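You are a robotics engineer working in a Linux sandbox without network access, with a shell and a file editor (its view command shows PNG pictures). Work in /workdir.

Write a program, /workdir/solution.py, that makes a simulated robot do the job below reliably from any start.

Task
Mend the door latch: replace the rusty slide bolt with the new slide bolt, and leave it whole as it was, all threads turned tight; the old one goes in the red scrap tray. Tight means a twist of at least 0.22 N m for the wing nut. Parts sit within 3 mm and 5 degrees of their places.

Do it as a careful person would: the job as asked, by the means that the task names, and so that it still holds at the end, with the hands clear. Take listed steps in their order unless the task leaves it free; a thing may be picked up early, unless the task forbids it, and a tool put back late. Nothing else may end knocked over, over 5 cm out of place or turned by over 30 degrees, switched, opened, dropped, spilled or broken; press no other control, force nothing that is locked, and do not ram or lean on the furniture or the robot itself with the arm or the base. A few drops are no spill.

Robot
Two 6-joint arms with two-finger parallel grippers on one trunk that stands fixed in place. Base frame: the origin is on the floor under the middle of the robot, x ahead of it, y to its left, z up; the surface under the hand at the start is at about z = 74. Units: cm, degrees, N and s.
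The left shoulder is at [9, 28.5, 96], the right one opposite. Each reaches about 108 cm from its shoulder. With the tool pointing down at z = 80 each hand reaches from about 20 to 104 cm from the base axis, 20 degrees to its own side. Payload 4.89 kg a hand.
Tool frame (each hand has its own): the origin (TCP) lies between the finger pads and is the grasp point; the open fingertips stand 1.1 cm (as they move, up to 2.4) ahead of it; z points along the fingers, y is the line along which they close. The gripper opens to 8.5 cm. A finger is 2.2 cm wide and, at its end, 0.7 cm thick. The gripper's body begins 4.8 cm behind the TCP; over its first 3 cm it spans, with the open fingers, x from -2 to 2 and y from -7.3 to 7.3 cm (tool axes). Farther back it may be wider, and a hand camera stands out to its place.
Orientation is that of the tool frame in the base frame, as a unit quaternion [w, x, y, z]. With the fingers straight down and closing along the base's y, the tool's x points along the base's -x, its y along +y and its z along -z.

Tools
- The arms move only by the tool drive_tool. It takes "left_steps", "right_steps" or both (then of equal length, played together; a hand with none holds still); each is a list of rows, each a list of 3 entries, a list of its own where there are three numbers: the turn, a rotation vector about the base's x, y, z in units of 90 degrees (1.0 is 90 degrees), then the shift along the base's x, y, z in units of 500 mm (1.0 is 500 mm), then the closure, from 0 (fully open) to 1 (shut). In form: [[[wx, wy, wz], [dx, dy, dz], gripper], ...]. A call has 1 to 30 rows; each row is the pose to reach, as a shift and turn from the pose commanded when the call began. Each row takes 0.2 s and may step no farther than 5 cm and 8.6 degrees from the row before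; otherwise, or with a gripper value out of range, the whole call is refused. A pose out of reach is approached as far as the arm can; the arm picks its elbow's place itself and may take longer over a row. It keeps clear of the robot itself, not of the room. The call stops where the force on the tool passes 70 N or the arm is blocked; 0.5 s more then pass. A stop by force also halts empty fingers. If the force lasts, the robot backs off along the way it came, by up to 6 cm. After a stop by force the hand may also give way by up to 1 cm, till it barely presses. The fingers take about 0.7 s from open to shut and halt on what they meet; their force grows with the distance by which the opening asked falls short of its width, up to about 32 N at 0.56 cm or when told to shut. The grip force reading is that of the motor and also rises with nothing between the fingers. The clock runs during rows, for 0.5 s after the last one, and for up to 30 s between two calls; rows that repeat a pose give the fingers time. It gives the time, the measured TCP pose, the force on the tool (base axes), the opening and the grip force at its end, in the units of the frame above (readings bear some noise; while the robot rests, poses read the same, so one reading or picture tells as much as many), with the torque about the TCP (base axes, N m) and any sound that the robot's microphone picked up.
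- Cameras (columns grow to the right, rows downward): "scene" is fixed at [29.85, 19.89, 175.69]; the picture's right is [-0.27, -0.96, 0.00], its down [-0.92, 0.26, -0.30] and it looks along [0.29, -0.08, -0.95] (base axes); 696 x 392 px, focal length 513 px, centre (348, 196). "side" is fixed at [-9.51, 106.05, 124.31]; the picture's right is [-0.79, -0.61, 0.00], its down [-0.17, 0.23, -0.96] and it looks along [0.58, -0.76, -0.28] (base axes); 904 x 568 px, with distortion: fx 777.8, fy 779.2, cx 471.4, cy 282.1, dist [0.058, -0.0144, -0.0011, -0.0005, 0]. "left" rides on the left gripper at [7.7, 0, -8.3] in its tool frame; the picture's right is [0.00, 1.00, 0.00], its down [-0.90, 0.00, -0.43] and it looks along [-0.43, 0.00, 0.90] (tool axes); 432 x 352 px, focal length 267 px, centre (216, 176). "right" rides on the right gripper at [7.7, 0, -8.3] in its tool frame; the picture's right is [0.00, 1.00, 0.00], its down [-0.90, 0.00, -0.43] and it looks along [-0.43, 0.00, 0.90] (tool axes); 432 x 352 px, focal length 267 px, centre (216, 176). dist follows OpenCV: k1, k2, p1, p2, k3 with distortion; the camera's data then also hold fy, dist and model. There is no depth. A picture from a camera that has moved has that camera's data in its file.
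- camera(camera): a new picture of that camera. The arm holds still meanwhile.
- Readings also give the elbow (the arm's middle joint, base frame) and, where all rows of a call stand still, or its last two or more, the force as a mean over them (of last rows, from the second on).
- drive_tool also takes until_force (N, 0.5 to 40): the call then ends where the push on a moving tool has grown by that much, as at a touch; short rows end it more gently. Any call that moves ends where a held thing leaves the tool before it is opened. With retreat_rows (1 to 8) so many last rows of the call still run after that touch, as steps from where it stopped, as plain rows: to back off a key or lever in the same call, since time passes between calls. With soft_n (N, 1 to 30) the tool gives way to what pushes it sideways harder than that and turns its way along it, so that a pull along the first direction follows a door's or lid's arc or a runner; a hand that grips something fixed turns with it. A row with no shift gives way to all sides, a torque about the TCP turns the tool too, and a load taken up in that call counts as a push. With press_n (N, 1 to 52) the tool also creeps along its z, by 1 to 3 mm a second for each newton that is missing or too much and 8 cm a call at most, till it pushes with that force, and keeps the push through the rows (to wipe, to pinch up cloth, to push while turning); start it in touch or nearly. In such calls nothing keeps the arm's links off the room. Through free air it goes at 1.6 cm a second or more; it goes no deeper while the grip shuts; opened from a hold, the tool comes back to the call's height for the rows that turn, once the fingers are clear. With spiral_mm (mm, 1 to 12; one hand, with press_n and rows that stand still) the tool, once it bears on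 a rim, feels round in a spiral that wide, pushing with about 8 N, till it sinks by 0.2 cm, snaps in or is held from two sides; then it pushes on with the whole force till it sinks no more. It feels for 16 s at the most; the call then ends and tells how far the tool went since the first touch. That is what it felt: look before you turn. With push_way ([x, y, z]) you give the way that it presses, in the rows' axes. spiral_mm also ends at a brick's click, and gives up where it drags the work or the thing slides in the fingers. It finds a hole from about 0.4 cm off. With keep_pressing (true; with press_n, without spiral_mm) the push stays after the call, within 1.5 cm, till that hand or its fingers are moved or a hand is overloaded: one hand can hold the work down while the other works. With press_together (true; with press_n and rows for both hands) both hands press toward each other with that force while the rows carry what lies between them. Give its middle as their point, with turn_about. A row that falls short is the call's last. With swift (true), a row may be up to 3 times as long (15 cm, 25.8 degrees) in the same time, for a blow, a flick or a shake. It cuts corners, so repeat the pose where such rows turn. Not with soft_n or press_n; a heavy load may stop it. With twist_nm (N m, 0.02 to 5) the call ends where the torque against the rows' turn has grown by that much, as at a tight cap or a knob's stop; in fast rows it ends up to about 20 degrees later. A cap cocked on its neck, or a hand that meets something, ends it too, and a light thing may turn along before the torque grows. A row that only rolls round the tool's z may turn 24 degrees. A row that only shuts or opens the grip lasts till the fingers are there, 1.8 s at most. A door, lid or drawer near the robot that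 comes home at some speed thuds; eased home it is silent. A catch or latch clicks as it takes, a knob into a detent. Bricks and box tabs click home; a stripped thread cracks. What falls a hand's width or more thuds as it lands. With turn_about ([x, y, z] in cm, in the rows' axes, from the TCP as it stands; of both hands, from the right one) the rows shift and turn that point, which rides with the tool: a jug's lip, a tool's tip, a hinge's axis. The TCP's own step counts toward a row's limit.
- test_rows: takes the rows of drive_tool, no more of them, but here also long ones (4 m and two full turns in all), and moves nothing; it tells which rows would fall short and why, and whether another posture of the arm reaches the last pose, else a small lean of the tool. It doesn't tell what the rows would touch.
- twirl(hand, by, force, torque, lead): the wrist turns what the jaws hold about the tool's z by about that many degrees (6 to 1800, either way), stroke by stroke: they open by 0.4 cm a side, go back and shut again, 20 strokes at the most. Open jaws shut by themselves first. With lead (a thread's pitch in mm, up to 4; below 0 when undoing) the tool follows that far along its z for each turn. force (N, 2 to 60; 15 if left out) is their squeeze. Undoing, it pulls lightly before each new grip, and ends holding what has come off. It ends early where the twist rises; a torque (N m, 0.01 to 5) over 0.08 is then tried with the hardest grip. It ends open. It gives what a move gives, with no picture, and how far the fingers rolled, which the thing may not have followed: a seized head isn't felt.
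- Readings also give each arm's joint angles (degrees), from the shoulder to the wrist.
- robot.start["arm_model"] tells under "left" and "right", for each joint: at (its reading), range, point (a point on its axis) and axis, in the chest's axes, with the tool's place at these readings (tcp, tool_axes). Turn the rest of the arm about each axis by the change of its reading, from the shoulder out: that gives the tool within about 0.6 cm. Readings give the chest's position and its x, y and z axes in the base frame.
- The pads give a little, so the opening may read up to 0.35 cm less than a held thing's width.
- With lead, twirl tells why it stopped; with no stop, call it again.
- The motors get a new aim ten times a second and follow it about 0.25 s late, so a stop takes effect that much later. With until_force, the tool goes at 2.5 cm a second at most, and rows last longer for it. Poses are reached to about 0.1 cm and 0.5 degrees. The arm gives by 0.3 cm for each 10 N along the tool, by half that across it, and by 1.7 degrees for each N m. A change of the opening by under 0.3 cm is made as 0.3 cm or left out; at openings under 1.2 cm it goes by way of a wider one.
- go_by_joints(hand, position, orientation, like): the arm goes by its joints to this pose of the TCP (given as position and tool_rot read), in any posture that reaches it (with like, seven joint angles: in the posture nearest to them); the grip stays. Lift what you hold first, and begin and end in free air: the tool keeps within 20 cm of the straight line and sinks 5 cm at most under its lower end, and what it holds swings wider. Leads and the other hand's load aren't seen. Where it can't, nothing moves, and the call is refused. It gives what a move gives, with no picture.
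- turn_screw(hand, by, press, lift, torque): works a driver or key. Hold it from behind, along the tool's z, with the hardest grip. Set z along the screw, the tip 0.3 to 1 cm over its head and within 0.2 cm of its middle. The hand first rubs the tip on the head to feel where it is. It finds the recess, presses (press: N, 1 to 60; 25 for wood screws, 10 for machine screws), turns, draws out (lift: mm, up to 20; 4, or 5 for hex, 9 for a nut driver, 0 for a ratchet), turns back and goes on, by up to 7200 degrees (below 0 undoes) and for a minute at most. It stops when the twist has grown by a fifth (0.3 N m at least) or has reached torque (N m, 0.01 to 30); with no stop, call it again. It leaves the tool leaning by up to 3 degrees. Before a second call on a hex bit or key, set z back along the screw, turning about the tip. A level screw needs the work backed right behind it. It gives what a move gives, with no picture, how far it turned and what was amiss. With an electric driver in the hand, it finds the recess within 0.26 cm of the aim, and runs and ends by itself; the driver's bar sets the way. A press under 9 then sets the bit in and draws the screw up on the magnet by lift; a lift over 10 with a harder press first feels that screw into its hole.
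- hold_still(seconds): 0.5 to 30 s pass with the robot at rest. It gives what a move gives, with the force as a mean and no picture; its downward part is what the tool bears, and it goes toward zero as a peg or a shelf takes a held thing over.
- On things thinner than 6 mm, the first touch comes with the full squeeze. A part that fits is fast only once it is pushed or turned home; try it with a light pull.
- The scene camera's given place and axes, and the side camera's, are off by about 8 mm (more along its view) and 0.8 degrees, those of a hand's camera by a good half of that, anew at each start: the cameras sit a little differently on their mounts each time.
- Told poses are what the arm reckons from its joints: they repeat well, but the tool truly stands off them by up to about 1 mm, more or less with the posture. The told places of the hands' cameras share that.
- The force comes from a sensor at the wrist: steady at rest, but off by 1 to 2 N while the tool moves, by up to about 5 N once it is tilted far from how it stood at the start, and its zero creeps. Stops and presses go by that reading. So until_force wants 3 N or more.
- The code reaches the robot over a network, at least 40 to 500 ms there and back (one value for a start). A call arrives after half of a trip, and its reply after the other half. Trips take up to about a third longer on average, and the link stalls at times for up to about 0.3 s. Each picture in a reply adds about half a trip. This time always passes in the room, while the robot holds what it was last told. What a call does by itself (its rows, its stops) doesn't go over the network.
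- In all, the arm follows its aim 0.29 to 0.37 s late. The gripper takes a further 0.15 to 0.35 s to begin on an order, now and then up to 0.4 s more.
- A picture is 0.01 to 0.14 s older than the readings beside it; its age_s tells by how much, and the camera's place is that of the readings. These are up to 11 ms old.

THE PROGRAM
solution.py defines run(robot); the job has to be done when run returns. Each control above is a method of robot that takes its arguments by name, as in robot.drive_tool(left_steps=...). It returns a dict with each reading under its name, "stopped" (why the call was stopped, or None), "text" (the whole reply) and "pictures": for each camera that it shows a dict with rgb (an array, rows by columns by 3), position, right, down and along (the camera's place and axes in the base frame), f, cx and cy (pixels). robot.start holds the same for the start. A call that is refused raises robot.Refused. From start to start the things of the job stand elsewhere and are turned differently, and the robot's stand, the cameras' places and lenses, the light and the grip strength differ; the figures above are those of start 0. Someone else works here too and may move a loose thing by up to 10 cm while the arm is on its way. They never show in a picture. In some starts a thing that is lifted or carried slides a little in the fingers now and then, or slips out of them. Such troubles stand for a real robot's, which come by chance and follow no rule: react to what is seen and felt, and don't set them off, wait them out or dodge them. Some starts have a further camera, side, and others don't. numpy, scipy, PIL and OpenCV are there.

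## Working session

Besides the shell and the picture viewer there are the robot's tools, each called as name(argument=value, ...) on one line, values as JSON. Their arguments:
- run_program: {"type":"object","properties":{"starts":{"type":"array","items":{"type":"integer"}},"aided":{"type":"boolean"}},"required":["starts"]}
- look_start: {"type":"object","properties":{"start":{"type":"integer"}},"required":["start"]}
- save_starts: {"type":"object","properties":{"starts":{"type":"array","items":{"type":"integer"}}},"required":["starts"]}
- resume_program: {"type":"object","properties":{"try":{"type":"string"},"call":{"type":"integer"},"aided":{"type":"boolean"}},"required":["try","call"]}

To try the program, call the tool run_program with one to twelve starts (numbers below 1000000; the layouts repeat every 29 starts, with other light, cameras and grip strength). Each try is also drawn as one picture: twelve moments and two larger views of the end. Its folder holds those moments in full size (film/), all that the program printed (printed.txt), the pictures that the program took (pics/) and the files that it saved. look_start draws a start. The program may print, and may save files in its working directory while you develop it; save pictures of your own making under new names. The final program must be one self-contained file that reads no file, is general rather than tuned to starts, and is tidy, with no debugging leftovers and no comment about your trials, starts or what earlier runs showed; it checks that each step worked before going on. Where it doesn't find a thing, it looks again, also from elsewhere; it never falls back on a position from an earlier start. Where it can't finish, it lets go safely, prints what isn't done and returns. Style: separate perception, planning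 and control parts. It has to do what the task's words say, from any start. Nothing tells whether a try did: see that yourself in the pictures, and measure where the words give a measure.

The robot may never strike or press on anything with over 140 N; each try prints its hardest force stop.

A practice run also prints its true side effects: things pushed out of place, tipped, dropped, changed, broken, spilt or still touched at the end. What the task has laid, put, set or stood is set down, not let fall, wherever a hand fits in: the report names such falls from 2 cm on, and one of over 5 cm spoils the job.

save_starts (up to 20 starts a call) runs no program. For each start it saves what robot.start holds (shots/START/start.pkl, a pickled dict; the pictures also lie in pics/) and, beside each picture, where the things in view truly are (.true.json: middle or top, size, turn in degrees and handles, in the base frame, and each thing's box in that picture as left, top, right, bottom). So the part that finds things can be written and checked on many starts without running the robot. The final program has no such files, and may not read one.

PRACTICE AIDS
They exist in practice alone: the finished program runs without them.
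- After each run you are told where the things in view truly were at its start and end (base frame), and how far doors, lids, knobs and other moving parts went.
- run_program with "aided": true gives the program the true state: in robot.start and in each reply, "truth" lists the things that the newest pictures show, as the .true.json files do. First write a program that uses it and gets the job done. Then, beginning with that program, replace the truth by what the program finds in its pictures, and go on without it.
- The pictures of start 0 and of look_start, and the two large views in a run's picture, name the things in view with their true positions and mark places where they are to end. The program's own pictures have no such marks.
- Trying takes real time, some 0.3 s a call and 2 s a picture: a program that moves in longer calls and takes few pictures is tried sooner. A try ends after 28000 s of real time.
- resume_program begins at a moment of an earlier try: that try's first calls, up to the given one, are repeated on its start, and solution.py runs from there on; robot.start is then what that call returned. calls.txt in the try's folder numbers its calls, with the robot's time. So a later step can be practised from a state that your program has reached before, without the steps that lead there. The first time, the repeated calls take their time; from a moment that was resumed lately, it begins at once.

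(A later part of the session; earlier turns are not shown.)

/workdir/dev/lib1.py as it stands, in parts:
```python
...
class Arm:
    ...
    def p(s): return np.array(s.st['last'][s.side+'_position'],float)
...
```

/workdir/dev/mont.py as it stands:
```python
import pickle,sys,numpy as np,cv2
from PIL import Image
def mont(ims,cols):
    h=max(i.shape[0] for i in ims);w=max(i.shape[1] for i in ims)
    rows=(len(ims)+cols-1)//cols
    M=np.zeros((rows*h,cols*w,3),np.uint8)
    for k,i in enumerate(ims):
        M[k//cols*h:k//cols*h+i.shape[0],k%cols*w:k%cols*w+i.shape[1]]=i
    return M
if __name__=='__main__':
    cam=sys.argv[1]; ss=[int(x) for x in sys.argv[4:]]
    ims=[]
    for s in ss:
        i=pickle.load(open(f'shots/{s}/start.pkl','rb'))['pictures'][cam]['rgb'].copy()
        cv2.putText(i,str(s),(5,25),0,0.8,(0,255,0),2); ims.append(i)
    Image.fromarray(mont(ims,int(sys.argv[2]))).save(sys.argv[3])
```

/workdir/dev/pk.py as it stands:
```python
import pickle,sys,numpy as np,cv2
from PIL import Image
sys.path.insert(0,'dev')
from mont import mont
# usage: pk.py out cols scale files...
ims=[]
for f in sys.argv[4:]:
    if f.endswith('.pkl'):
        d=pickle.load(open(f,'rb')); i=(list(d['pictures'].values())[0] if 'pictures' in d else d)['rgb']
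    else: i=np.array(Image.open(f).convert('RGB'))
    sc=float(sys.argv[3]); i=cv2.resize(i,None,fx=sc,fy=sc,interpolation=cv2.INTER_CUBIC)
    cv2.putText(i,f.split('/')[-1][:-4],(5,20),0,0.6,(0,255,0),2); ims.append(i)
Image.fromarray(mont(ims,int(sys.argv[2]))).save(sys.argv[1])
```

View /workdir/v/a.png

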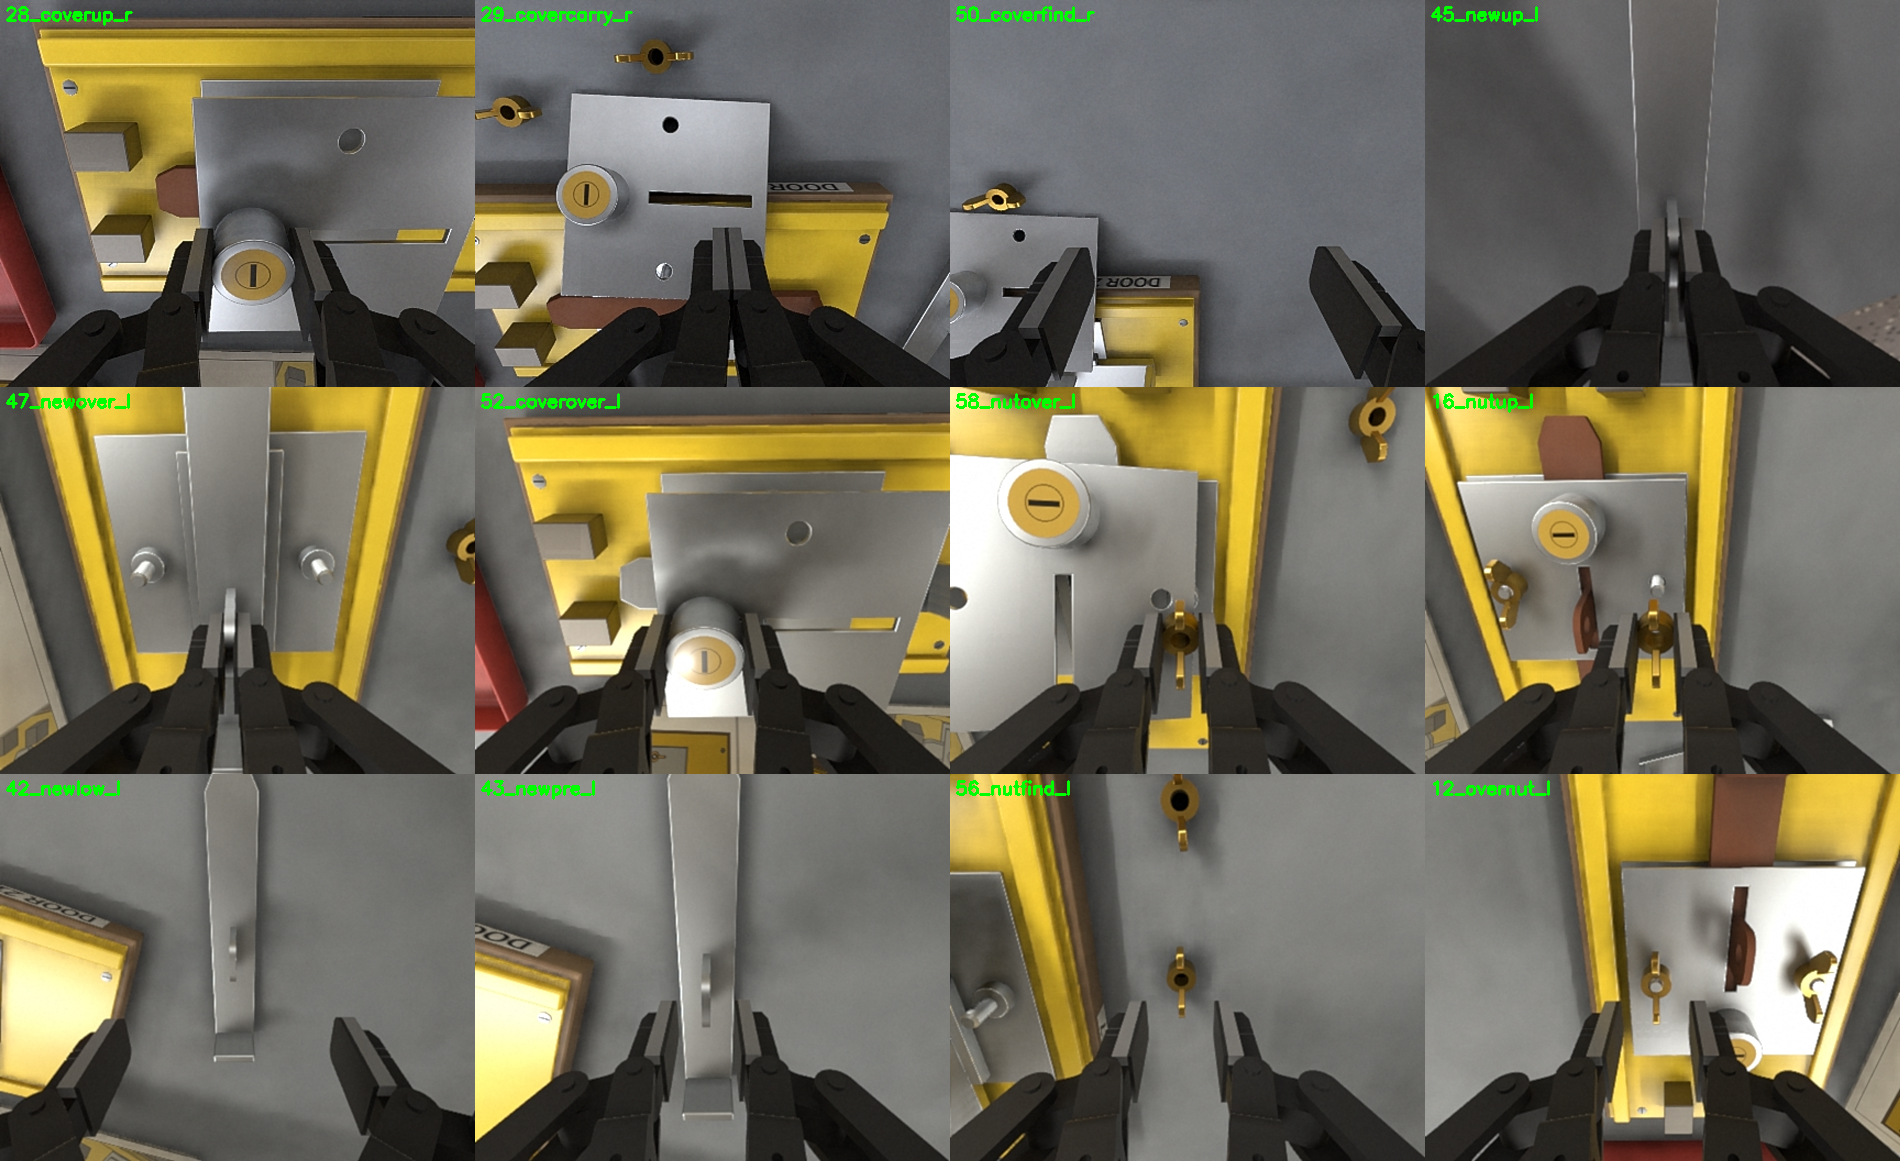

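```bash
cd /workdir; cat > dev/crop.py <<'E'
import pickle,sys,numpy as np,cv2
from PIL import Image
sys.path.insert(0,'dev')
from mont import mont
# crop.py out cols scale file:x0,y0,x1,y1 ...
ims=[];sc=float(sys.argv[3])
for a in sys.argv[4:]:
    f,b=a.split(':'); x0,y0,x1,y1=map(int,b.split(','))
    d=pickle.load(open(f,'rb')); i=list(d['pictures'].values())[0]['rgb'][y0:y1,x0:x1]
    i=cv2.resize(i,None,fx=sc,fy=sc,interpolation=cv2.INTER_CUBIC)
    for x in range((x0+19)//20*20,x1,20): cv2.putText(i,str(x),(int((x-x0)*sc),12),0,0.4,(0,255,255),1); cv2.line(i,(int((x-x0)*sc),0),(int((x-x0)*sc),20),(0,255,255))
    for y in range((y0+19)//20*20,y1,20): cv2.putText(i,str(y),(0,int((y-y0)*sc)),0,0.4,(0,255,255),1); cv2.line(i,(0,int((y-y0)*sc)),(20,int((y-y0)*sc)),(0,255,255))
    ims.append(i)
Image.fromarray(mont(ims,int(sys.argv[2]))).save(sys.argv[1])
E
python dev/pk.py v/a.png 5 0.85 runs/004_start0/e{0,1,2,3,4,5,6,7,8,9,10,11,12,13}.pkl; python - <<'E'
import json,numpy as np
for s in range(29):
    T=json.load(open(f'/workdir/shots/{s}/pics/000_scene.true.json'))
    T=T if isinstance(T,list) else T['things']
    import glob
    D={}
    for f in glob.glob(f'/workdir/shots/{s}/pics/*.true.json'):
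        T=json.load(open(f)); T=T if isinstance(T,list) else T['things']
        for t in T:
            if 'centre' in t: D[t['name']]=t
    c=np.array(D['latch cover']['centre'][:2]); l=D.get('leaflet'); b=D.get('new slide bolt')
    print(s,c,'leaf',np.round(np.array(l['centre'][:2])-c,1),l['yaw'],'bolt',np.round(np.array(b['centre'][:2])-c,1),b['yaw'],[k for k in D if k not in('latch cover','leaflet','new slide bolt','wing nut','rusty slide bolt','red scrap tray')])
E
```

```text
Traceback (most recent call last):
  File "<stdin>", line 12, in <module>
TypeError: 'NoneType' object is not subscriptable
```

View /workdir/v/a.png

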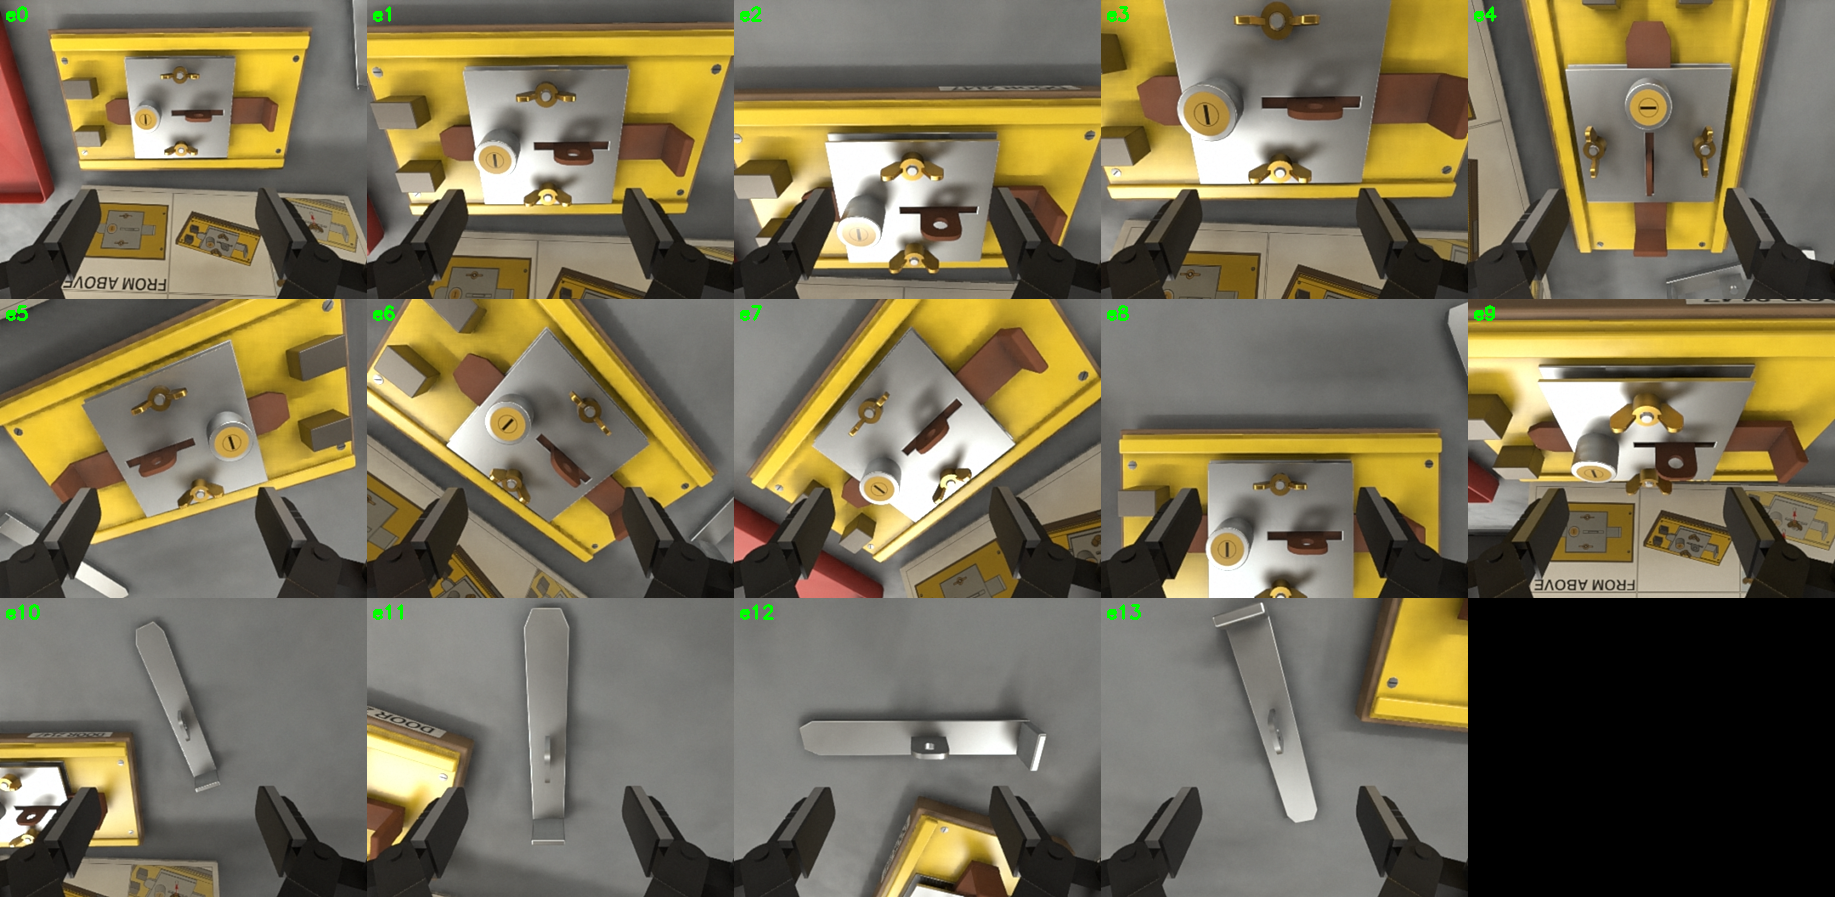

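```bash
cd /workdir; python - <<'E'
import json,numpy as np,glob
for s in range(29):
    D={}
    for f in glob.glob(f'/workdir/shots/{s}/pics/*.true.json'):
        T=json.load(open(f)); T=T if isinstance(T,list) else T['things']
        for t in T:
            if 'centre' in t: D[t['name']]=t
    k=D.get('latch cover') or D.get('rusty slide bolt'); c=np.array(k['centre'][:2]); l=D.get('leaflet'); b=D.get('new slide bolt')
    f=lambda t:(np.round(np.array(t['centre'][:2])-c,1).tolist(),t['yaw']) if t else None
    print(s,c,'leaf',f(l),'bolt',f(b),[k for k in D if k not in('latch cover','leaflet','new slide bolt','wing nut','rusty slide bolt','red scrap tray')])
E
python dev/crop.py v/a.png 3 5 runs/004_start0/e9.pkl:150,80,280,240 runs/004_start0/e2.pkl:150,160,300,320 runs/004_start0/e3.pkl:70,0,270,160 runs/004_start0/e12.pkl:190,120,390,220 runs/004_start0/e11.pkl:150,0,280,100 runs/004_start0/e9.pkl:290,130,420,230
```

```text
0 [69.5 10. ] leaf None bolt ([-11.7, 20.5], -159.0) []
1 [74.5 -5. ] leaf None bolt ([-1.4, 30.3], -78.0) []
2 [69.5 10. ] leaf None bolt ([-26.5, 13.5], 92.0) []
3 [74.5 -5. ] leaf None bolt ([-10.8, 39.1], -178.0) []
4 [69.5 -5. ] leaf ([20.9, 7.5], -90.0) bolt ([-21.1, 14.7], 111.0) []
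5 [ 74.5 -10. ] leaf None bolt ([-17.4, 3.1], -45.0) []
6 [69.5  0. ] leaf None bolt ([3.1, 35.3], 133.0) []
7 [69.5  5. ] leaf None bolt ([-8.7, 18.2], -167.0) []
8 [69.5  5. ] leaf ([24.4, 4.6], -86.0) bolt ([1.3, 29.4], -8.0) []
9 [74.5 -5. ] leaf None bolt ([-12.7, 26.7], -106.0) []
10 [69.5 -5. ] leaf ([27.2, -7.9], -92.0) bolt ([3.4, 22.5], -8.0) []
11 [79.5 10. ] leaf None bolt ([-11.9, 21.0], 39.0) []
12 [64.5  0. ] leaf ([25.7, -6.4], -89.0) bolt ([-16.8, 21.7], -151.0) []
13 [69.5 -5. ] leaf None bolt ([-7.3, 31.6], 144.0) []
14 [64.5 -5. ] leaf None bolt ([2.3, 39.0], -119.0) []
15 [ 74.5 -10. ] leaf ([22.5, 10.6], -92.0) bolt ([-27.8, 19.2], -40.0) []
16 [79.5  0. ] leaf None bolt ([-9.8, 28.2], 94.0) []
17 [69.5 -5. ] leaf None bolt ([-16.9, 38.3], -110.0) []
18 [64.5  5. ] leaf ([23.3, 3.9], -96.0) bolt ([-3.8, 30.3], -175.0) []
19 [74.5  5. ] leaf None bolt ([16.2, 30.3], -41.0) []
20 [64.5  5. ] leaf ([26.1, 10.6], -92.0) bolt ([-11.1, 23.0], 31.0) []
21 [64.5 10. ] leaf ([22.5, 5.6], -80.0) bolt ([-27.5, 15.8], -24.0) []
22 [64.5 -5. ] leaf ([26.1, -2.2], -89.0) bolt ([8.7, 29.5], 176.0) []
23 [69.5  0. ] leaf None bolt ([-15.5, 26.0], 80.0) []
24 [74.5  0. ] leaf None bolt ([-18.6, 21.3], 38.0) []
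25 [74.5  0. ] leaf None bolt ([-4.9, 39.6], 30.0) []
26 [69.5 10. ] leaf None bolt ([-6.6, 27.9], -137.0) []
27 [69.5 -5. ] leaf None bolt ([-14.9, 21.6], -159.0) []
28 [64.5 -5. ] leaf None bolt ([-16.1, 17.9], -138.0) []
```

View /workdir/v/a.png

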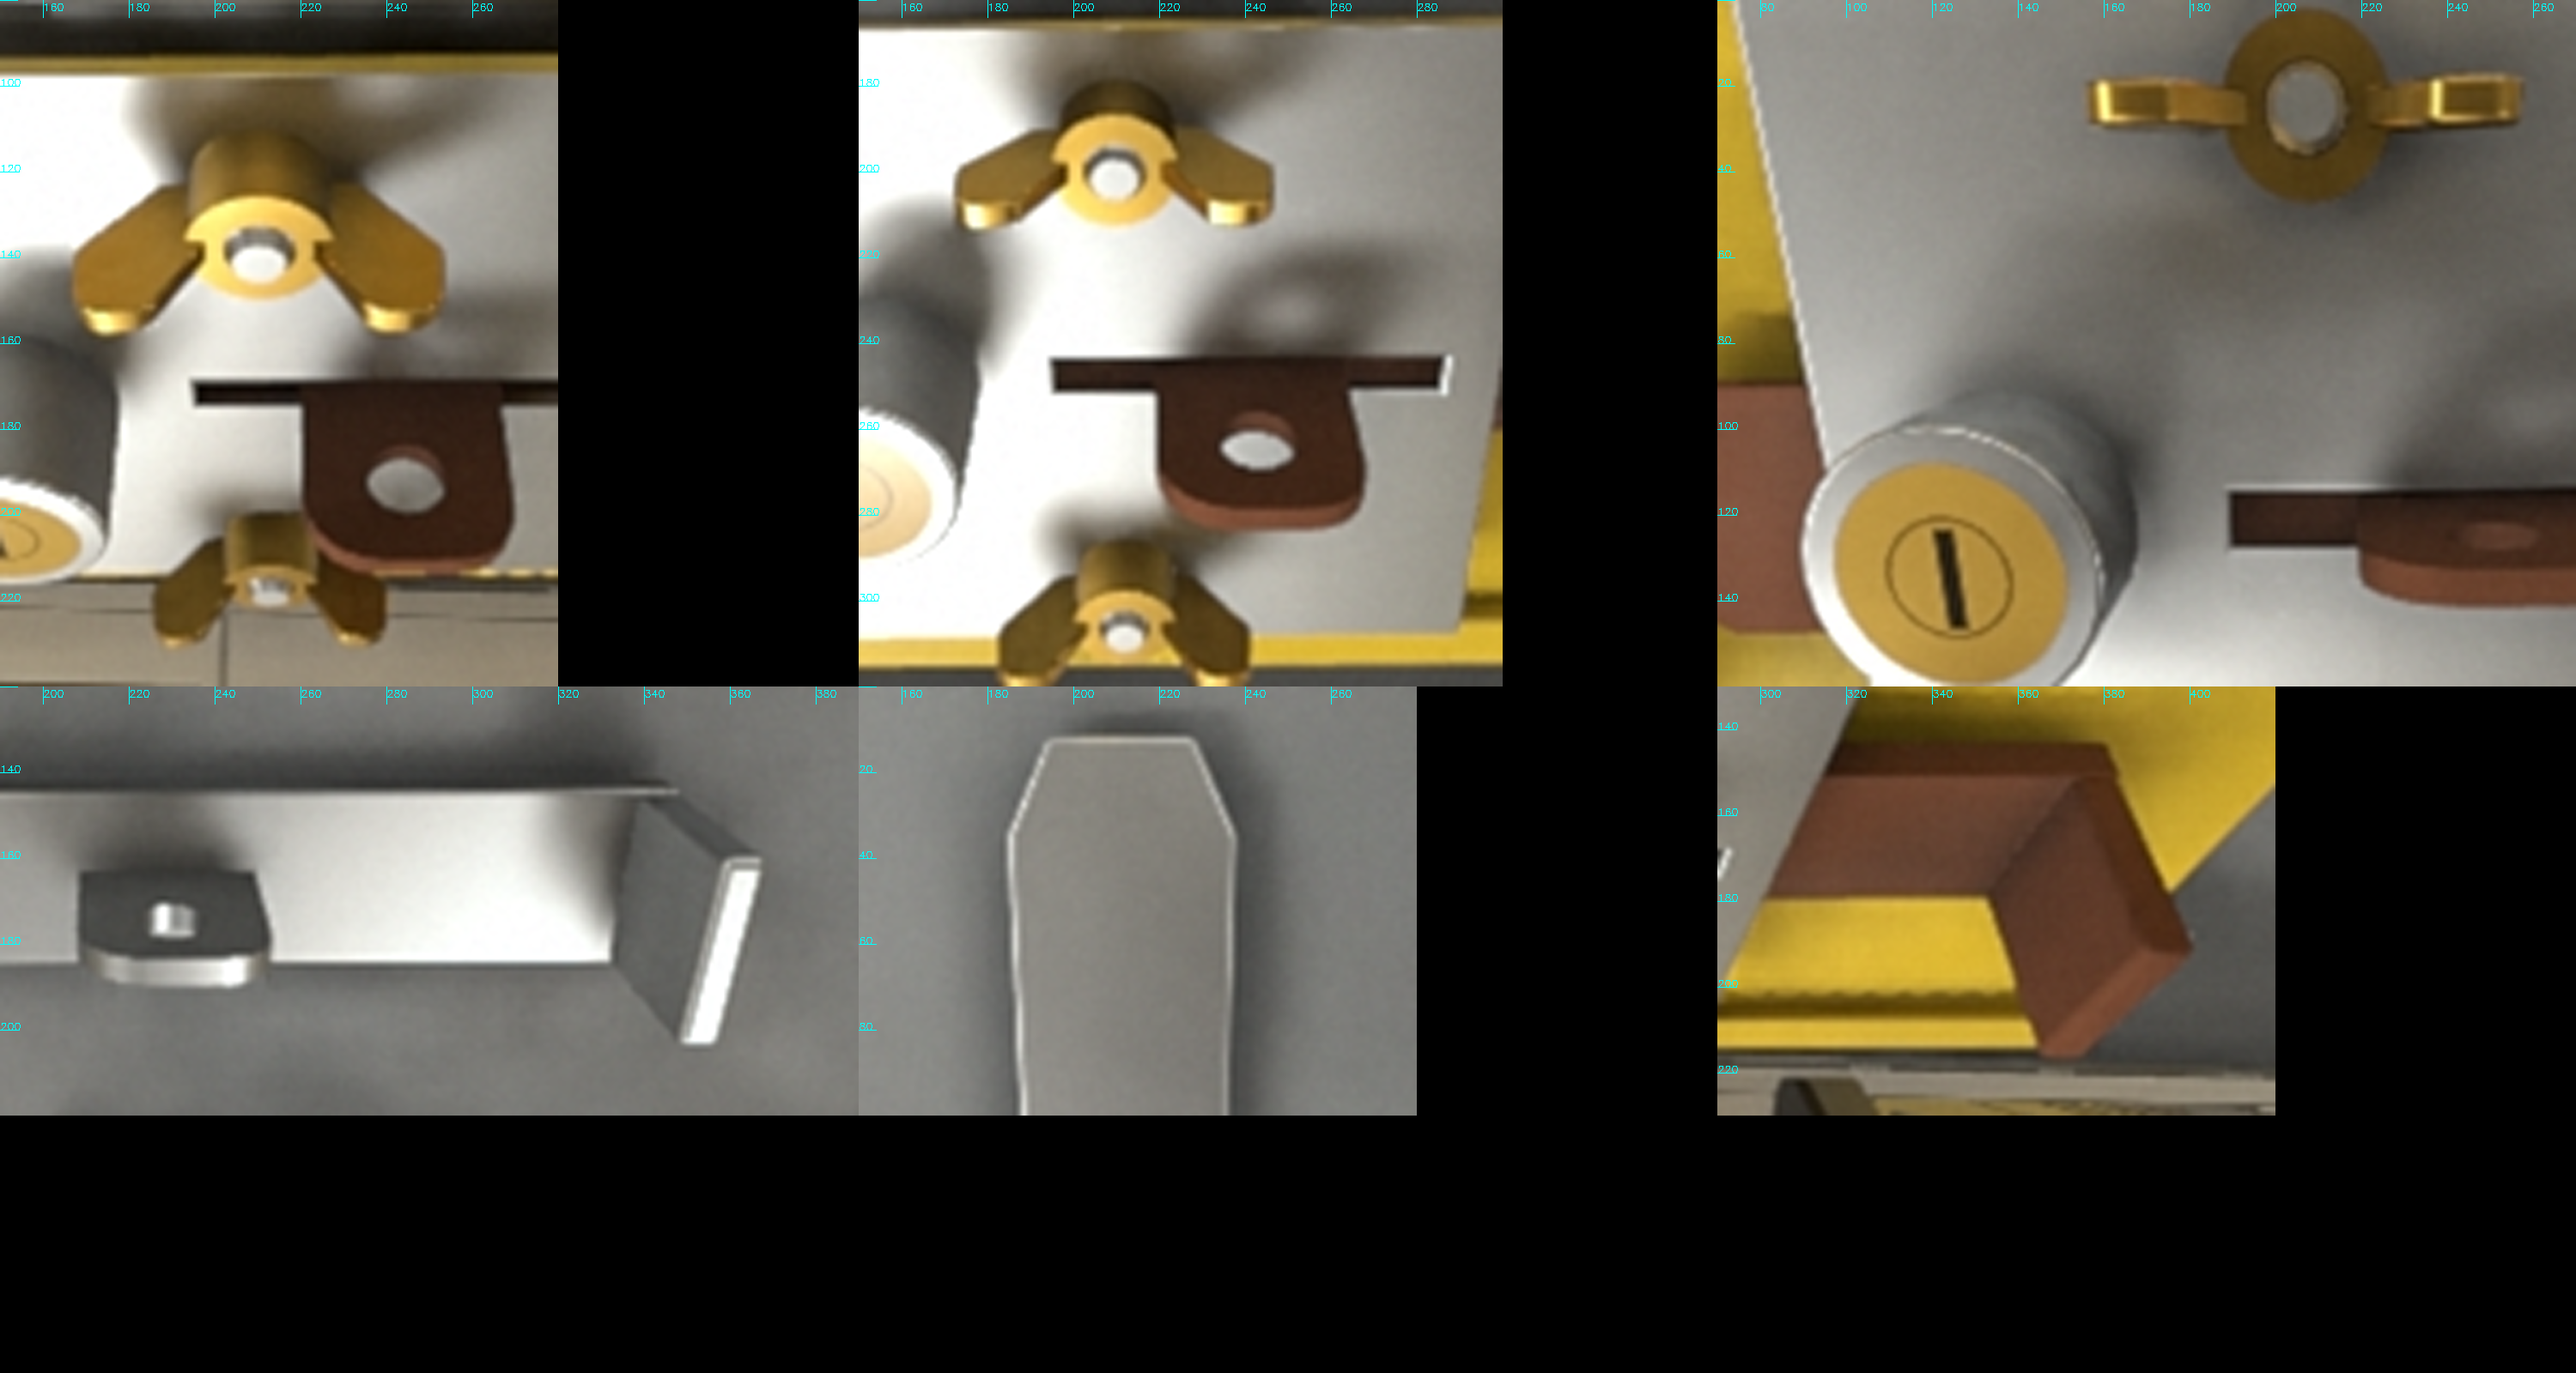

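```bash
mkdir -p /workdir/src; cd /workdir; cat > src/00_head.py <<'E'
"""Mend the door latch: swap the rusty slide bolt for the new one.

Parts of this file: geometry, models, perception, planning, control, the job.
Units are cm, degrees, N and N m; poses are 4 x 4 matrices in the base frame.
"""
import itertools

import cv2
import numpy as np
from scipy.spatial.transform import Rotation

E
cat > src/10_geometry.py <<'E'

# ---------------------------------------------------------------------------
# Geometry
# ---------------------------------------------------------------------------

def pose(x=0.0, y=0.0, z=0.0, yaw=0.0, pitch=0.0, roll=0.0):
    """A pose that is turned about z, then its own y, then its own x."""
    result = np.eye(4)
    result[:3, :3] = Rotation.from_euler("ZYX", [yaw, pitch, roll], degrees=True).as_matrix()
    result[:3, 3] = x, y, z
    return result


def inverse(frame):
    result = np.eye(4)
    result[:3, :3] = frame[:3, :3].T
    result[:3, 3] = -frame[:3, :3].T @ frame[:3, 3]
    return result


def transform(frame, points):
    return np.asarray(points, float) @ frame[:3, :3].T + frame[:3, 3]


def nudged(frame, shift=(0, 0, 0), turn=(0, 0, 0)):
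    """The frame, shifted and turned (rotation vector, radians) along the base's axes."""
    result = frame.copy()
    result[:3, :3] = Rotation.from_rotvec(turn).as_matrix() @ frame[:3, :3]
    result[:3, 3] += shift
    return result


def raised(frame, height):
    return nudged(frame, (0, 0, height))


def yaw_of(frame):
    """The turn about the vertical that is left when the frame's tilt is taken out."""
    return np.degrees(np.arctan2(frame[1, 0] - frame[0, 1], frame[0, 0] + frame[1, 1]))


def tilt_of(frame):
    return np.degrees(np.arccos(np.clip(frame[2, 2], -1, 1)))


def levelled(frame, z):
    return pose(frame[0, 3], frame[1, 3], z, yaw_of(frame))


def wrapped(angle, period=360.0):
    return (angle + period / 2) % period - period / 2


def distance(a, b):
    return np.linalg.norm(a[:3, 3] - b[:3, 3])


def angle_between(a, b):
    return np.degrees(Rotation.from_matrix(a[:3, :3].T @ b[:3, :3]).magnitude())


def rectangle(x0, x1, y0, y1):
    return np.array([(x0, y0), (x1, y0), (x1, y1), (x0, y1)], float)


def circle(x, y, radius, corners=16):
    """A polygon whose sides touch the circle at their middles."""
    angles = (np.arange(corners) + 0.5) * 2 * np.pi / corners
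    return np.c_[np.cos(angles), np.sin(angles)] * radius / np.cos(np.pi / corners) + (x, y)


def ring(outline, level, axis=2):
    """A flat outline, set at a level along one axis."""
    return np.insert(np.asarray(outline, float), axis, level, axis=1)


class Solid:
    """A convex body between two rings of corners.

    Its edges are rows of (start, end, normal of one face, normal of the other face).
    """

    def __init__(self, first, second):
        self.corners = np.vstack([first, second])
        middle = self.corners.mean(0)
        count = len(first)

        def plane(a, b, c):
            normal = np.cross(b - a, c - a)
            normal *= np.sign(normal @ (a - middle)) / np.linalg.norm(normal)
            return np.append(normal, normal @ a)

        caps = [plane(r[0], r[count // 3], r[2 * count // 3]) for r in (first, second)]
        sides = [plane(first[i - 1], first[i], second[i]) for i in range(count)]
        self.planes = np.array(caps + sides)
        self.edges = []
        for i, side in enumerate(sides):
            self.edges += [(first[i - 1], first[i], caps[0][:3], side[:3]),
                           (second[i - 1], second[i], caps[1][:3], side[:3]),
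                           (first[i], second[i], side[:3], sides[(i + 1) % count][:3])]


def prism(outline, low, high, axis=2):
    return Solid(ring(outline, low, axis), ring(outline, high, axis))


def box(x0, x1, y0, y1, z0, z1):
    return prism(rectangle(x0, x1, y0, y1), z0, z1)


def mark(outline, level, axis=2, facing=1):
    """The edges of a hole or a patch of colour on a flat face."""
    corners, normal = ring(outline, level, axis), np.eye(3)[axis] * facing
    return [(corners[i - 1], corners[i], normal, normal) for i in range(len(corners))]


class Shape:
    """A rigid thing made of convex solids, with points spread along its edges."""

    def __init__(self, solids, marks=(), spacing=0.4):
        self.corners = np.vstack([solid.corners for solid in solids])
        self.planes = np.vstack([solid.planes for solid in solids])
        self.first_planes = np.cumsum([0] + [len(solid.planes) for solid in solids[:-1]])
        rows = []
        for start, end, one, other in [e for solid in solids for e in solid.edges] + list(marks):
            length = np.linalg.norm(end - start)
            count = max(1, round(length / spacing))
            rounded = 0.75 < one @ other < 0.9999
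            for share in (np.arange(count) + 0.5) / count:
                rows.append([*(start + share * (end - start)), *(end - start) / length,
                             *one, *other, rounded, min(1, length / count / spacing)])
        rows = np.array(rows)
        self.points, self.tangents = rows[:, 0:3], rows[:, 3:6]
        self.one, self.other = rows[:, 6:9], rows[:, 9:12]
        self.rounded, self.weights = rows[:, 12] > 0, rows[:, 13]

    def facing(self, eye):
        """Which edge points show from the eye; a rounded side shows only as an outline."""
        sight = eye - self.points
        one, other = (sight * self.one).sum(1) > 0, (sight * self.other).sum(1) > 0
        return np.where(self.rounded, one ^ other, one | other)

    def hides(self, eye, points, margin=-0.02):
        """Which points lie behind or in this shape, grown by the margin."""
        room = self.planes[:, 3] + margin - self.planes[:, :3] @ eye
        pace = (points - eye) @ self.planes[:, :3].T
        reached = room / np.where(np.abs(pace) < 1e-9, 1e-9, pace)
        enters = np.maximum.reduceat(np.where(pace <= -1e-9, reached, 0), self.first_planes, 1)
        leaves = np.minimum.reduceat(np.where(pace > -1e-9, reached, 1), self.first_planes, 1)
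        return (enters < np.minimum(leaves, 1)).any(1)

E
cat > dev/mfit.py <<'E'
import sys,pickle,glob,numpy as np,cv2
from PIL import Image
sys.path.insert(0,'dev')
from mont import mont
exec(open('src/00_head.py').read()+open('src/10_geometry.py').read())
np.set_printoptions(precision=3,suppress=True,linewidth=200)
D=dict(wx=9.2,wy=15.2,wz=1.8,px=8.6,py=14.8,pz=2.3,r0=7.5,r1=8.7,ry=15.0,rz=3.0,bx=6.0,bz=2.6,c0=1.7,c1=2.2,cy=5.2,cz=3.3,
 sr=0.8,sz=3.4,tr=0.3,tz=4.95,k0=2.0,k1=4.0,ky0=-14.0,ky1=-11.5,kz=4.8,scx=6.2,scy=13.3,scr=0.42,
 ch=6.0,ct=0.25,cr=1.6,cH=2.7,cy0=-3.7,gr=1.15,slx=0.35,sl0=-1.0,sl1=5.2,hr=0.45,
 bw=1.6,bt=0.6,nw=1.0,nl=1.3,bl=9.75,tt=0.55,th=3.2,l0=-0.3,l1=2.7,lt=0.22,lh=4.0,lr=0.9,hz=2.6,lhr=0.5,
 hub=0.85,hub2=0.8,hh=1.1,bore=0.38,wt=0.2,w0=0.45,w1=1.35,w2=2.1,wtop=2.2,wy1=1.45,wy2=1.9,wz2=1.85,win=0.62)
def models(d):
    g=type('g',(),d)
    base=[box(-g.wx,g.wx,-g.wy,g.wy,0,g.wz),box(-g.px,g.px,-g.py,g.py,g.wz,g.pz),box(-g.bx,g.bx,-g.bx,g.bx,g.pz,g.bz)]
    mk=[]
    for s in(-1,1):
        base+=[box(s*g.r0,s*g.r1,-g.ry,g.ry,g.wz,g.rz),box(s*g.c0,s*g.c1,-g.cy,g.cy,g.bz,g.cz),prism(circle(s*4.4,0,g.sr,12),g.bz,g.sz),prism(circle(s*4.4,0,g.tr,10),g.sz,g.tz),box(s*g.k0,s*g.k1,g.ky0,g.ky1,g.pz,g.kz)]
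        for t in(-1,1): mk+=mark(circle(s*g.scx,t*g.scy,g.scr,8),g.pz+0.05)
    cover=Shape([box(-g.ch,g.ch,-g.ch,g.ch,0,g.ct),prism(circle(0,g.cy0,g.cr,20),g.ct,g.cH)],mark(circle(0,g.cy0,g.gr),g.cH)+mark(rectangle(-g.slx,g.slx,g.sl0,g.sl1),g.ct)+mark(circle(4.4,0,g.hr,10),g.ct)+mark(circle(-4.4,0,g.hr,10),g.ct))
    a=np.radians([0,30,60,90])
    lug=[(g.l0,g.bt),(g.l1,g.bt)]+[(g.l1-g.lr+g.lr*np.cos(t),g.lh-g.lr+g.lr*np.sin(t)) for t in a]+[(g.l0+g.lr-g.lr*np.cos(t),g.lh-g.lr+g.lr*np.sin(t)) for t in a[::-1]]
    bolt=Shape([prism([(g.nw,-g.bl),(g.bw,-g.bl+g.nl),(g.bw,g.bl),(-g.bw,g.bl),(-g.bw,-g.bl+g.nl),(-g.nw,-g.bl)],0,g.bt),box(-g.bw,g.bw,g.bl-g.tt,g.bl,g.bt,g.th),prism(lug,-g.lt,g.lt,0)],
       mark(circle((g.l0+g.l1)/2,g.hz,g.lhr,8),g.lt,0,1)+mark(circle((g.l0+g.l1)/2,g.hz,g.lhr,8),-g.lt,0,-1))
    w=np.array([(g.win,g.w0),(0.9,g.w0),(g.w2,g.w1),(g.w2,g.wz2),(g.wy2,g.wtop),(g.wy1,g.wtop),(g.win,g.hh)])
    nut=Shape([Solid(ring(circle(0,0,g.hub),0),ring(circle(0,0,g.hub2),g.hh))]+[prism(w*(s,1),-g.wt,g.wt,0) for s in(-1,1)],mark(circle(0,0,g.bore,10),g.hh),0.25)
    return dict(base=Shape(base,mk,0.6),cover=cover,bolt=bolt,nut=nut)
class V:
    def __init__(s,f,key):
        d=pickle.load(open(f,'rb')); p=list(d['pictures'].values())[0] if 'pictures' in d else d
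        s.rgb=p['rgb']; s.f=p['f']; s.c=np.array([p['cx']-.5,p['cy']-.5]); s.key=key; s.name=f; s.truth=d.get('truth')
        T=np.eye(4); T[:3,:3]=Rotation.from_matrix(np.c_[p['right'],p['down'],p['along']]).as_matrix(); T[:3,3]=p['position']; s.T0=T
        im=cv2.GaussianBlur(np.log(s.rgb.astype(np.float32)+30),(0,0),0.5)
        gx=cv2.Scharr(im,-1,1,0)/32; gy=cv2.Scharr(im,-1,0,1)/32
        s.J=cv2.GaussianBlur(np.dstack([(gx*gx).mean(2),(gx*gy).mean(2),(gy*gy).mean(2)]),(0,0),0.6)
        s.noise=np.sqrt(np.median(s.J[...,0]+s.J[...,2]))
        dark=(cv2.GaussianBlur(s.rgb.max(2),(0,0),2)<65).astype(np.uint8); dark[:200]=0
        n,l=cv2.connectedComponents(dark); m=np.isin(l,[i for i in np.unique(l[-1]) if i]).astype(np.uint8)
        s.mask=cv2.dilate(m,np.ones((25,25),np.uint8))
    def proj(s,T,P):
        q=transform(inverse(T),P); return q[:,:2]/q[:,2:]*s.f+s.c
    def meas(s,uv,n,reach):
        k=np.arange(-reach-1,reach+1.01,0.5); xy=(uv[:,None]+k[None,:,None]*n[:,None]).astype(np.float32)
        J=cv2.remap(s.J,xy[...,0],xy[...,1],cv2.INTER_CUBIC)
        a=J[...,0]*n[:,:1]**2+2*J[...,1]*n[:,:1]*n[:,1:]+J[...,2]*n[:,1:]**2
        b=J[...,0]+J[...,2]-a; a=np.sqrt(np.maximum(a,0)); e=np.maximum(a-np.sqrt(np.maximum(b,0)),0)
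        pk=(a[:,1:-1]>=a[:,:-2])&(a[:,1:-1]>a[:,2:])
        q=e**2/(e**2+(3*s.noise)**2)
        sc=pk*q[:,1:-1]*e[:,1:-1]**0.3*np.exp(-0.5*(k[1:-1]/(reach*0.6))**2)
        j=sc.argmax(1)+1; i=np.arange(len(j))
        off=k[j]+0.25*(a[i,j-1]-a[i,j+1])/np.minimum(a[i,j-1]-2*a[i,j]+a[i,j+1],-1e-9)
        return off,q[i,j]*(sc.max(1)>0)
def visible(v,T,sh,P,bodies):
    eye=transform(inverse(P),T[:3,3]); idx=np.flatnonzero(sh.facing(eye)); W=transform(P,sh.points[idx])
    q=transform(inverse(T),W); uv=v.proj(T,W); ok=(q[:,2]>2)&(uv>3).all(1)&(uv<(428,348)).all(1); idx,W,uv=idx[ok],W[ok],uv[ok]
    ok=v.mask[uv[:,1].astype(int),uv[:,0].astype(int)]==0
    for s2,P2 in bodies:
        I=inverse(P2); ok&=~s2.hides(transform(I,T[:3,3]),transform(I,W))
    return idx[ok]
E
cat > dev/mfit2.py <<'E'
exec(open('dev/mfit.py').read())
import os,json
# scenes: (view, [(shape name, pose key)])
X={}   # extra parameters
S=[]
def addmount(k):
    for n in 'xyzabc': X.setdefault('m'+k+n,0.0)
def mount(k,x): return pose(x['m'+k+'x'],x['m'+k+'y'],x['m'+k+'z'],x['m'+k+'a']*5,x['m'+k+'b']*5,x['m'+k+'c']*5)
def latch(c,parts):
    def f(x):
        L=pose(c[0],c[1],74); o=[('base',L)]
        if 'b' in parts: o.append(('bolt',L@pose(0,x['by'],x['bz'])))
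        if 'c' in parts: o.append(('cover',L@pose(0,0,x['sz'])))
        if 'n' in parts: o+=[('nut',L@pose(s*4.4,0,x['sz']+x['ct']+0.02)) for s in(-1,1)]
        return o
    return f
X['by']=0.8
addmount('A')
for i in range(10): S.append((V(f'runs/004_start0/e{i}.pkl','A'),latch((69.5,10),'bcn')))
X.update(nbx=57.8,nby=30.5,nba=-69/5)
for i in range(10,14): S.append((V(f'runs/004_start0/e{i}.pkl','A'),lambda x:[('bolt',pose(x['nbx'],x['nby'],74,x['nba']*5))]))
for f in sorted(glob.glob('runs/010_start0/*empty*')): S.append((V(f,'A'),latch((69.5,10),'')))
S.append((V('runs/010_start0/26_nonuts_l.pkl','A'),latch((69.5,10),'bc')))
X.update(cvx=41.5,cvy=10.3,cva=0)
for n in('30_coverlaid_l','50_coverfind_l'): S.append((V(f'runs/010_start0/{n}.pkl','A'),lambda x:[('cover',pose(x['cvx'],x['cvy'],74,x['cva']*5))]))
x={**D,**X}
if os.path.exists('dev/dims.json'): x.update(json.load(open('dev/dims.json')))
def draw(ids,out,sc=2.2,cols=2):
    M=models(x); ims=[]
    for i in ids:
        v,f=S[i]; T=v.T0@mount(v.key,x); B=[(M[n],P) for n,P in f(x)]
        im=cv2.resize(v.rgb,None,fx=sc,fy=sc,interpolation=cv2.INTER_CUBIC)
        for sh,P in B:
            idx=visible(v,T,sh,P,B); W=transform(P,sh.points[idx]); t=sh.tangents[idx]@P[:3,:3].T*0.07
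            for a,b in zip(v.proj(T,W-t),v.proj(T,W+t)): cv2.line(im,tuple((((a+.5)*sc-.5)*16).astype(int)),tuple((((b+.5)*sc-.5)*16).astype(int)),(0,80,255),1,cv2.LINE_AA,4)
        ims.append(im)
    Image.fromarray(mont(ims,cols)).save(out)
def fit(keys,reaches,only=None):
    for reach in reaches:
        M=models(x); obs=[]
        for v,f in S:
            T=v.T0@mount(v.key,x); BB=f(x); B=[(M[n],P) for n,P in BB]
            for bi,(sh,P) in enumerate(B):
                if only and BB[bi][0] not in only: continue
                idx=visible(v,T,sh,P,B)
                if not len(idx): continue
                W=transform(P,sh.points[idx]); uv=v.proj(T,W); t=v.proj(T,W+sh.tangents[idx]@P[:3,:3].T*0.01)-uv; t/=np.linalg.norm(t,axis=1)[:,None]; n=t[:,::-1]*(1,-1)
                off,w=v.meas(uv,n,reach); obs.append((v,f,bi,idx,n,uv+off[:,None]*n,w*sh.weights[idx]))
        def res(y):
            M2=models_fixed(y); o=[]
            for v,f,bi,idx,n,tg,w in obs:
                nm,P=f(y)[bi]; o.append(((v.proj(v.T0@mount(v.key,y),transform(P,M2[nm][idx]))-tg)*n).sum(1))
            return np.concatenate(o)
        def models_fixed(y):
            if all(y[k]==x[k] for k in D): return {k:m.points for k,m in M.items()}
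            M2=models(y); return {k:(M2[k].points if len(M2[k].points)==len(M[k].points) else M[k].points) for k in M}
        r=res(x); w0=np.concatenate([o[-1] for o in obs])
        J=np.array([(res({**x,k:x[k]+1e-4})-r)/1e-4 for k in keys]).T
        d=np.zeros(len(keys))
        for it in range(5):
            e=r+J@d; w=w0/(1+(e/max(0.6,reach/5))**2)
            d=-np.linalg.solve(J.T@(J*w[:,None])+np.eye(len(keys))*10,J.T@(w*r))
        for k,dd in zip(keys,d): x[k]+=dd
        print(reach,'med',np.median(np.abs((r+J@d)[w0>.3])).round(3),len(r))
    json.dump(x,open('dev/dims.json','w'))
    print({k:round(x[k],2) for k in keys})
MK=[k for k in X if k[0]=='m']
E
cat > /tmp/t.py <<'E'
exec(open('dev/mfit2.py').read())
fit(MK+['nbx','nby','nba','cvx','cvy','cva'],[12,10,8,6,4,3,3],only=['cover','bolt'])
draw([1,9,15,16],'v/a.png')
E
rm -f dev/dims.json; time python /tmp/t.py
```

```text
12 med 0.863 4898
10 med 0.688 4964
8 med 0.646 4973
6 med 0.601 4973
4 med 0.555 4970
3 med 0.529 4970
3 med 0.526 4972
{'mAx': np.float64(0.36), 'mAy': np.float64(0.01), 'mAz': np.float64(-0.46), 'mAa': np.float64(0.09), 'mAb': np.float64(-0.04), 'mAc': np.float64(-0.04), 'nbx': np.float64(57.82), 'nby': np.float64(30.57), 'nba': np.float64(-13.88), 'cvx': np.float64(41.49), 'cvy': np.float64(10.39), 'cva': np.float64(-0.02)}
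real	0m3.262s
user	0m3.189s
sys	0m0.160s
```

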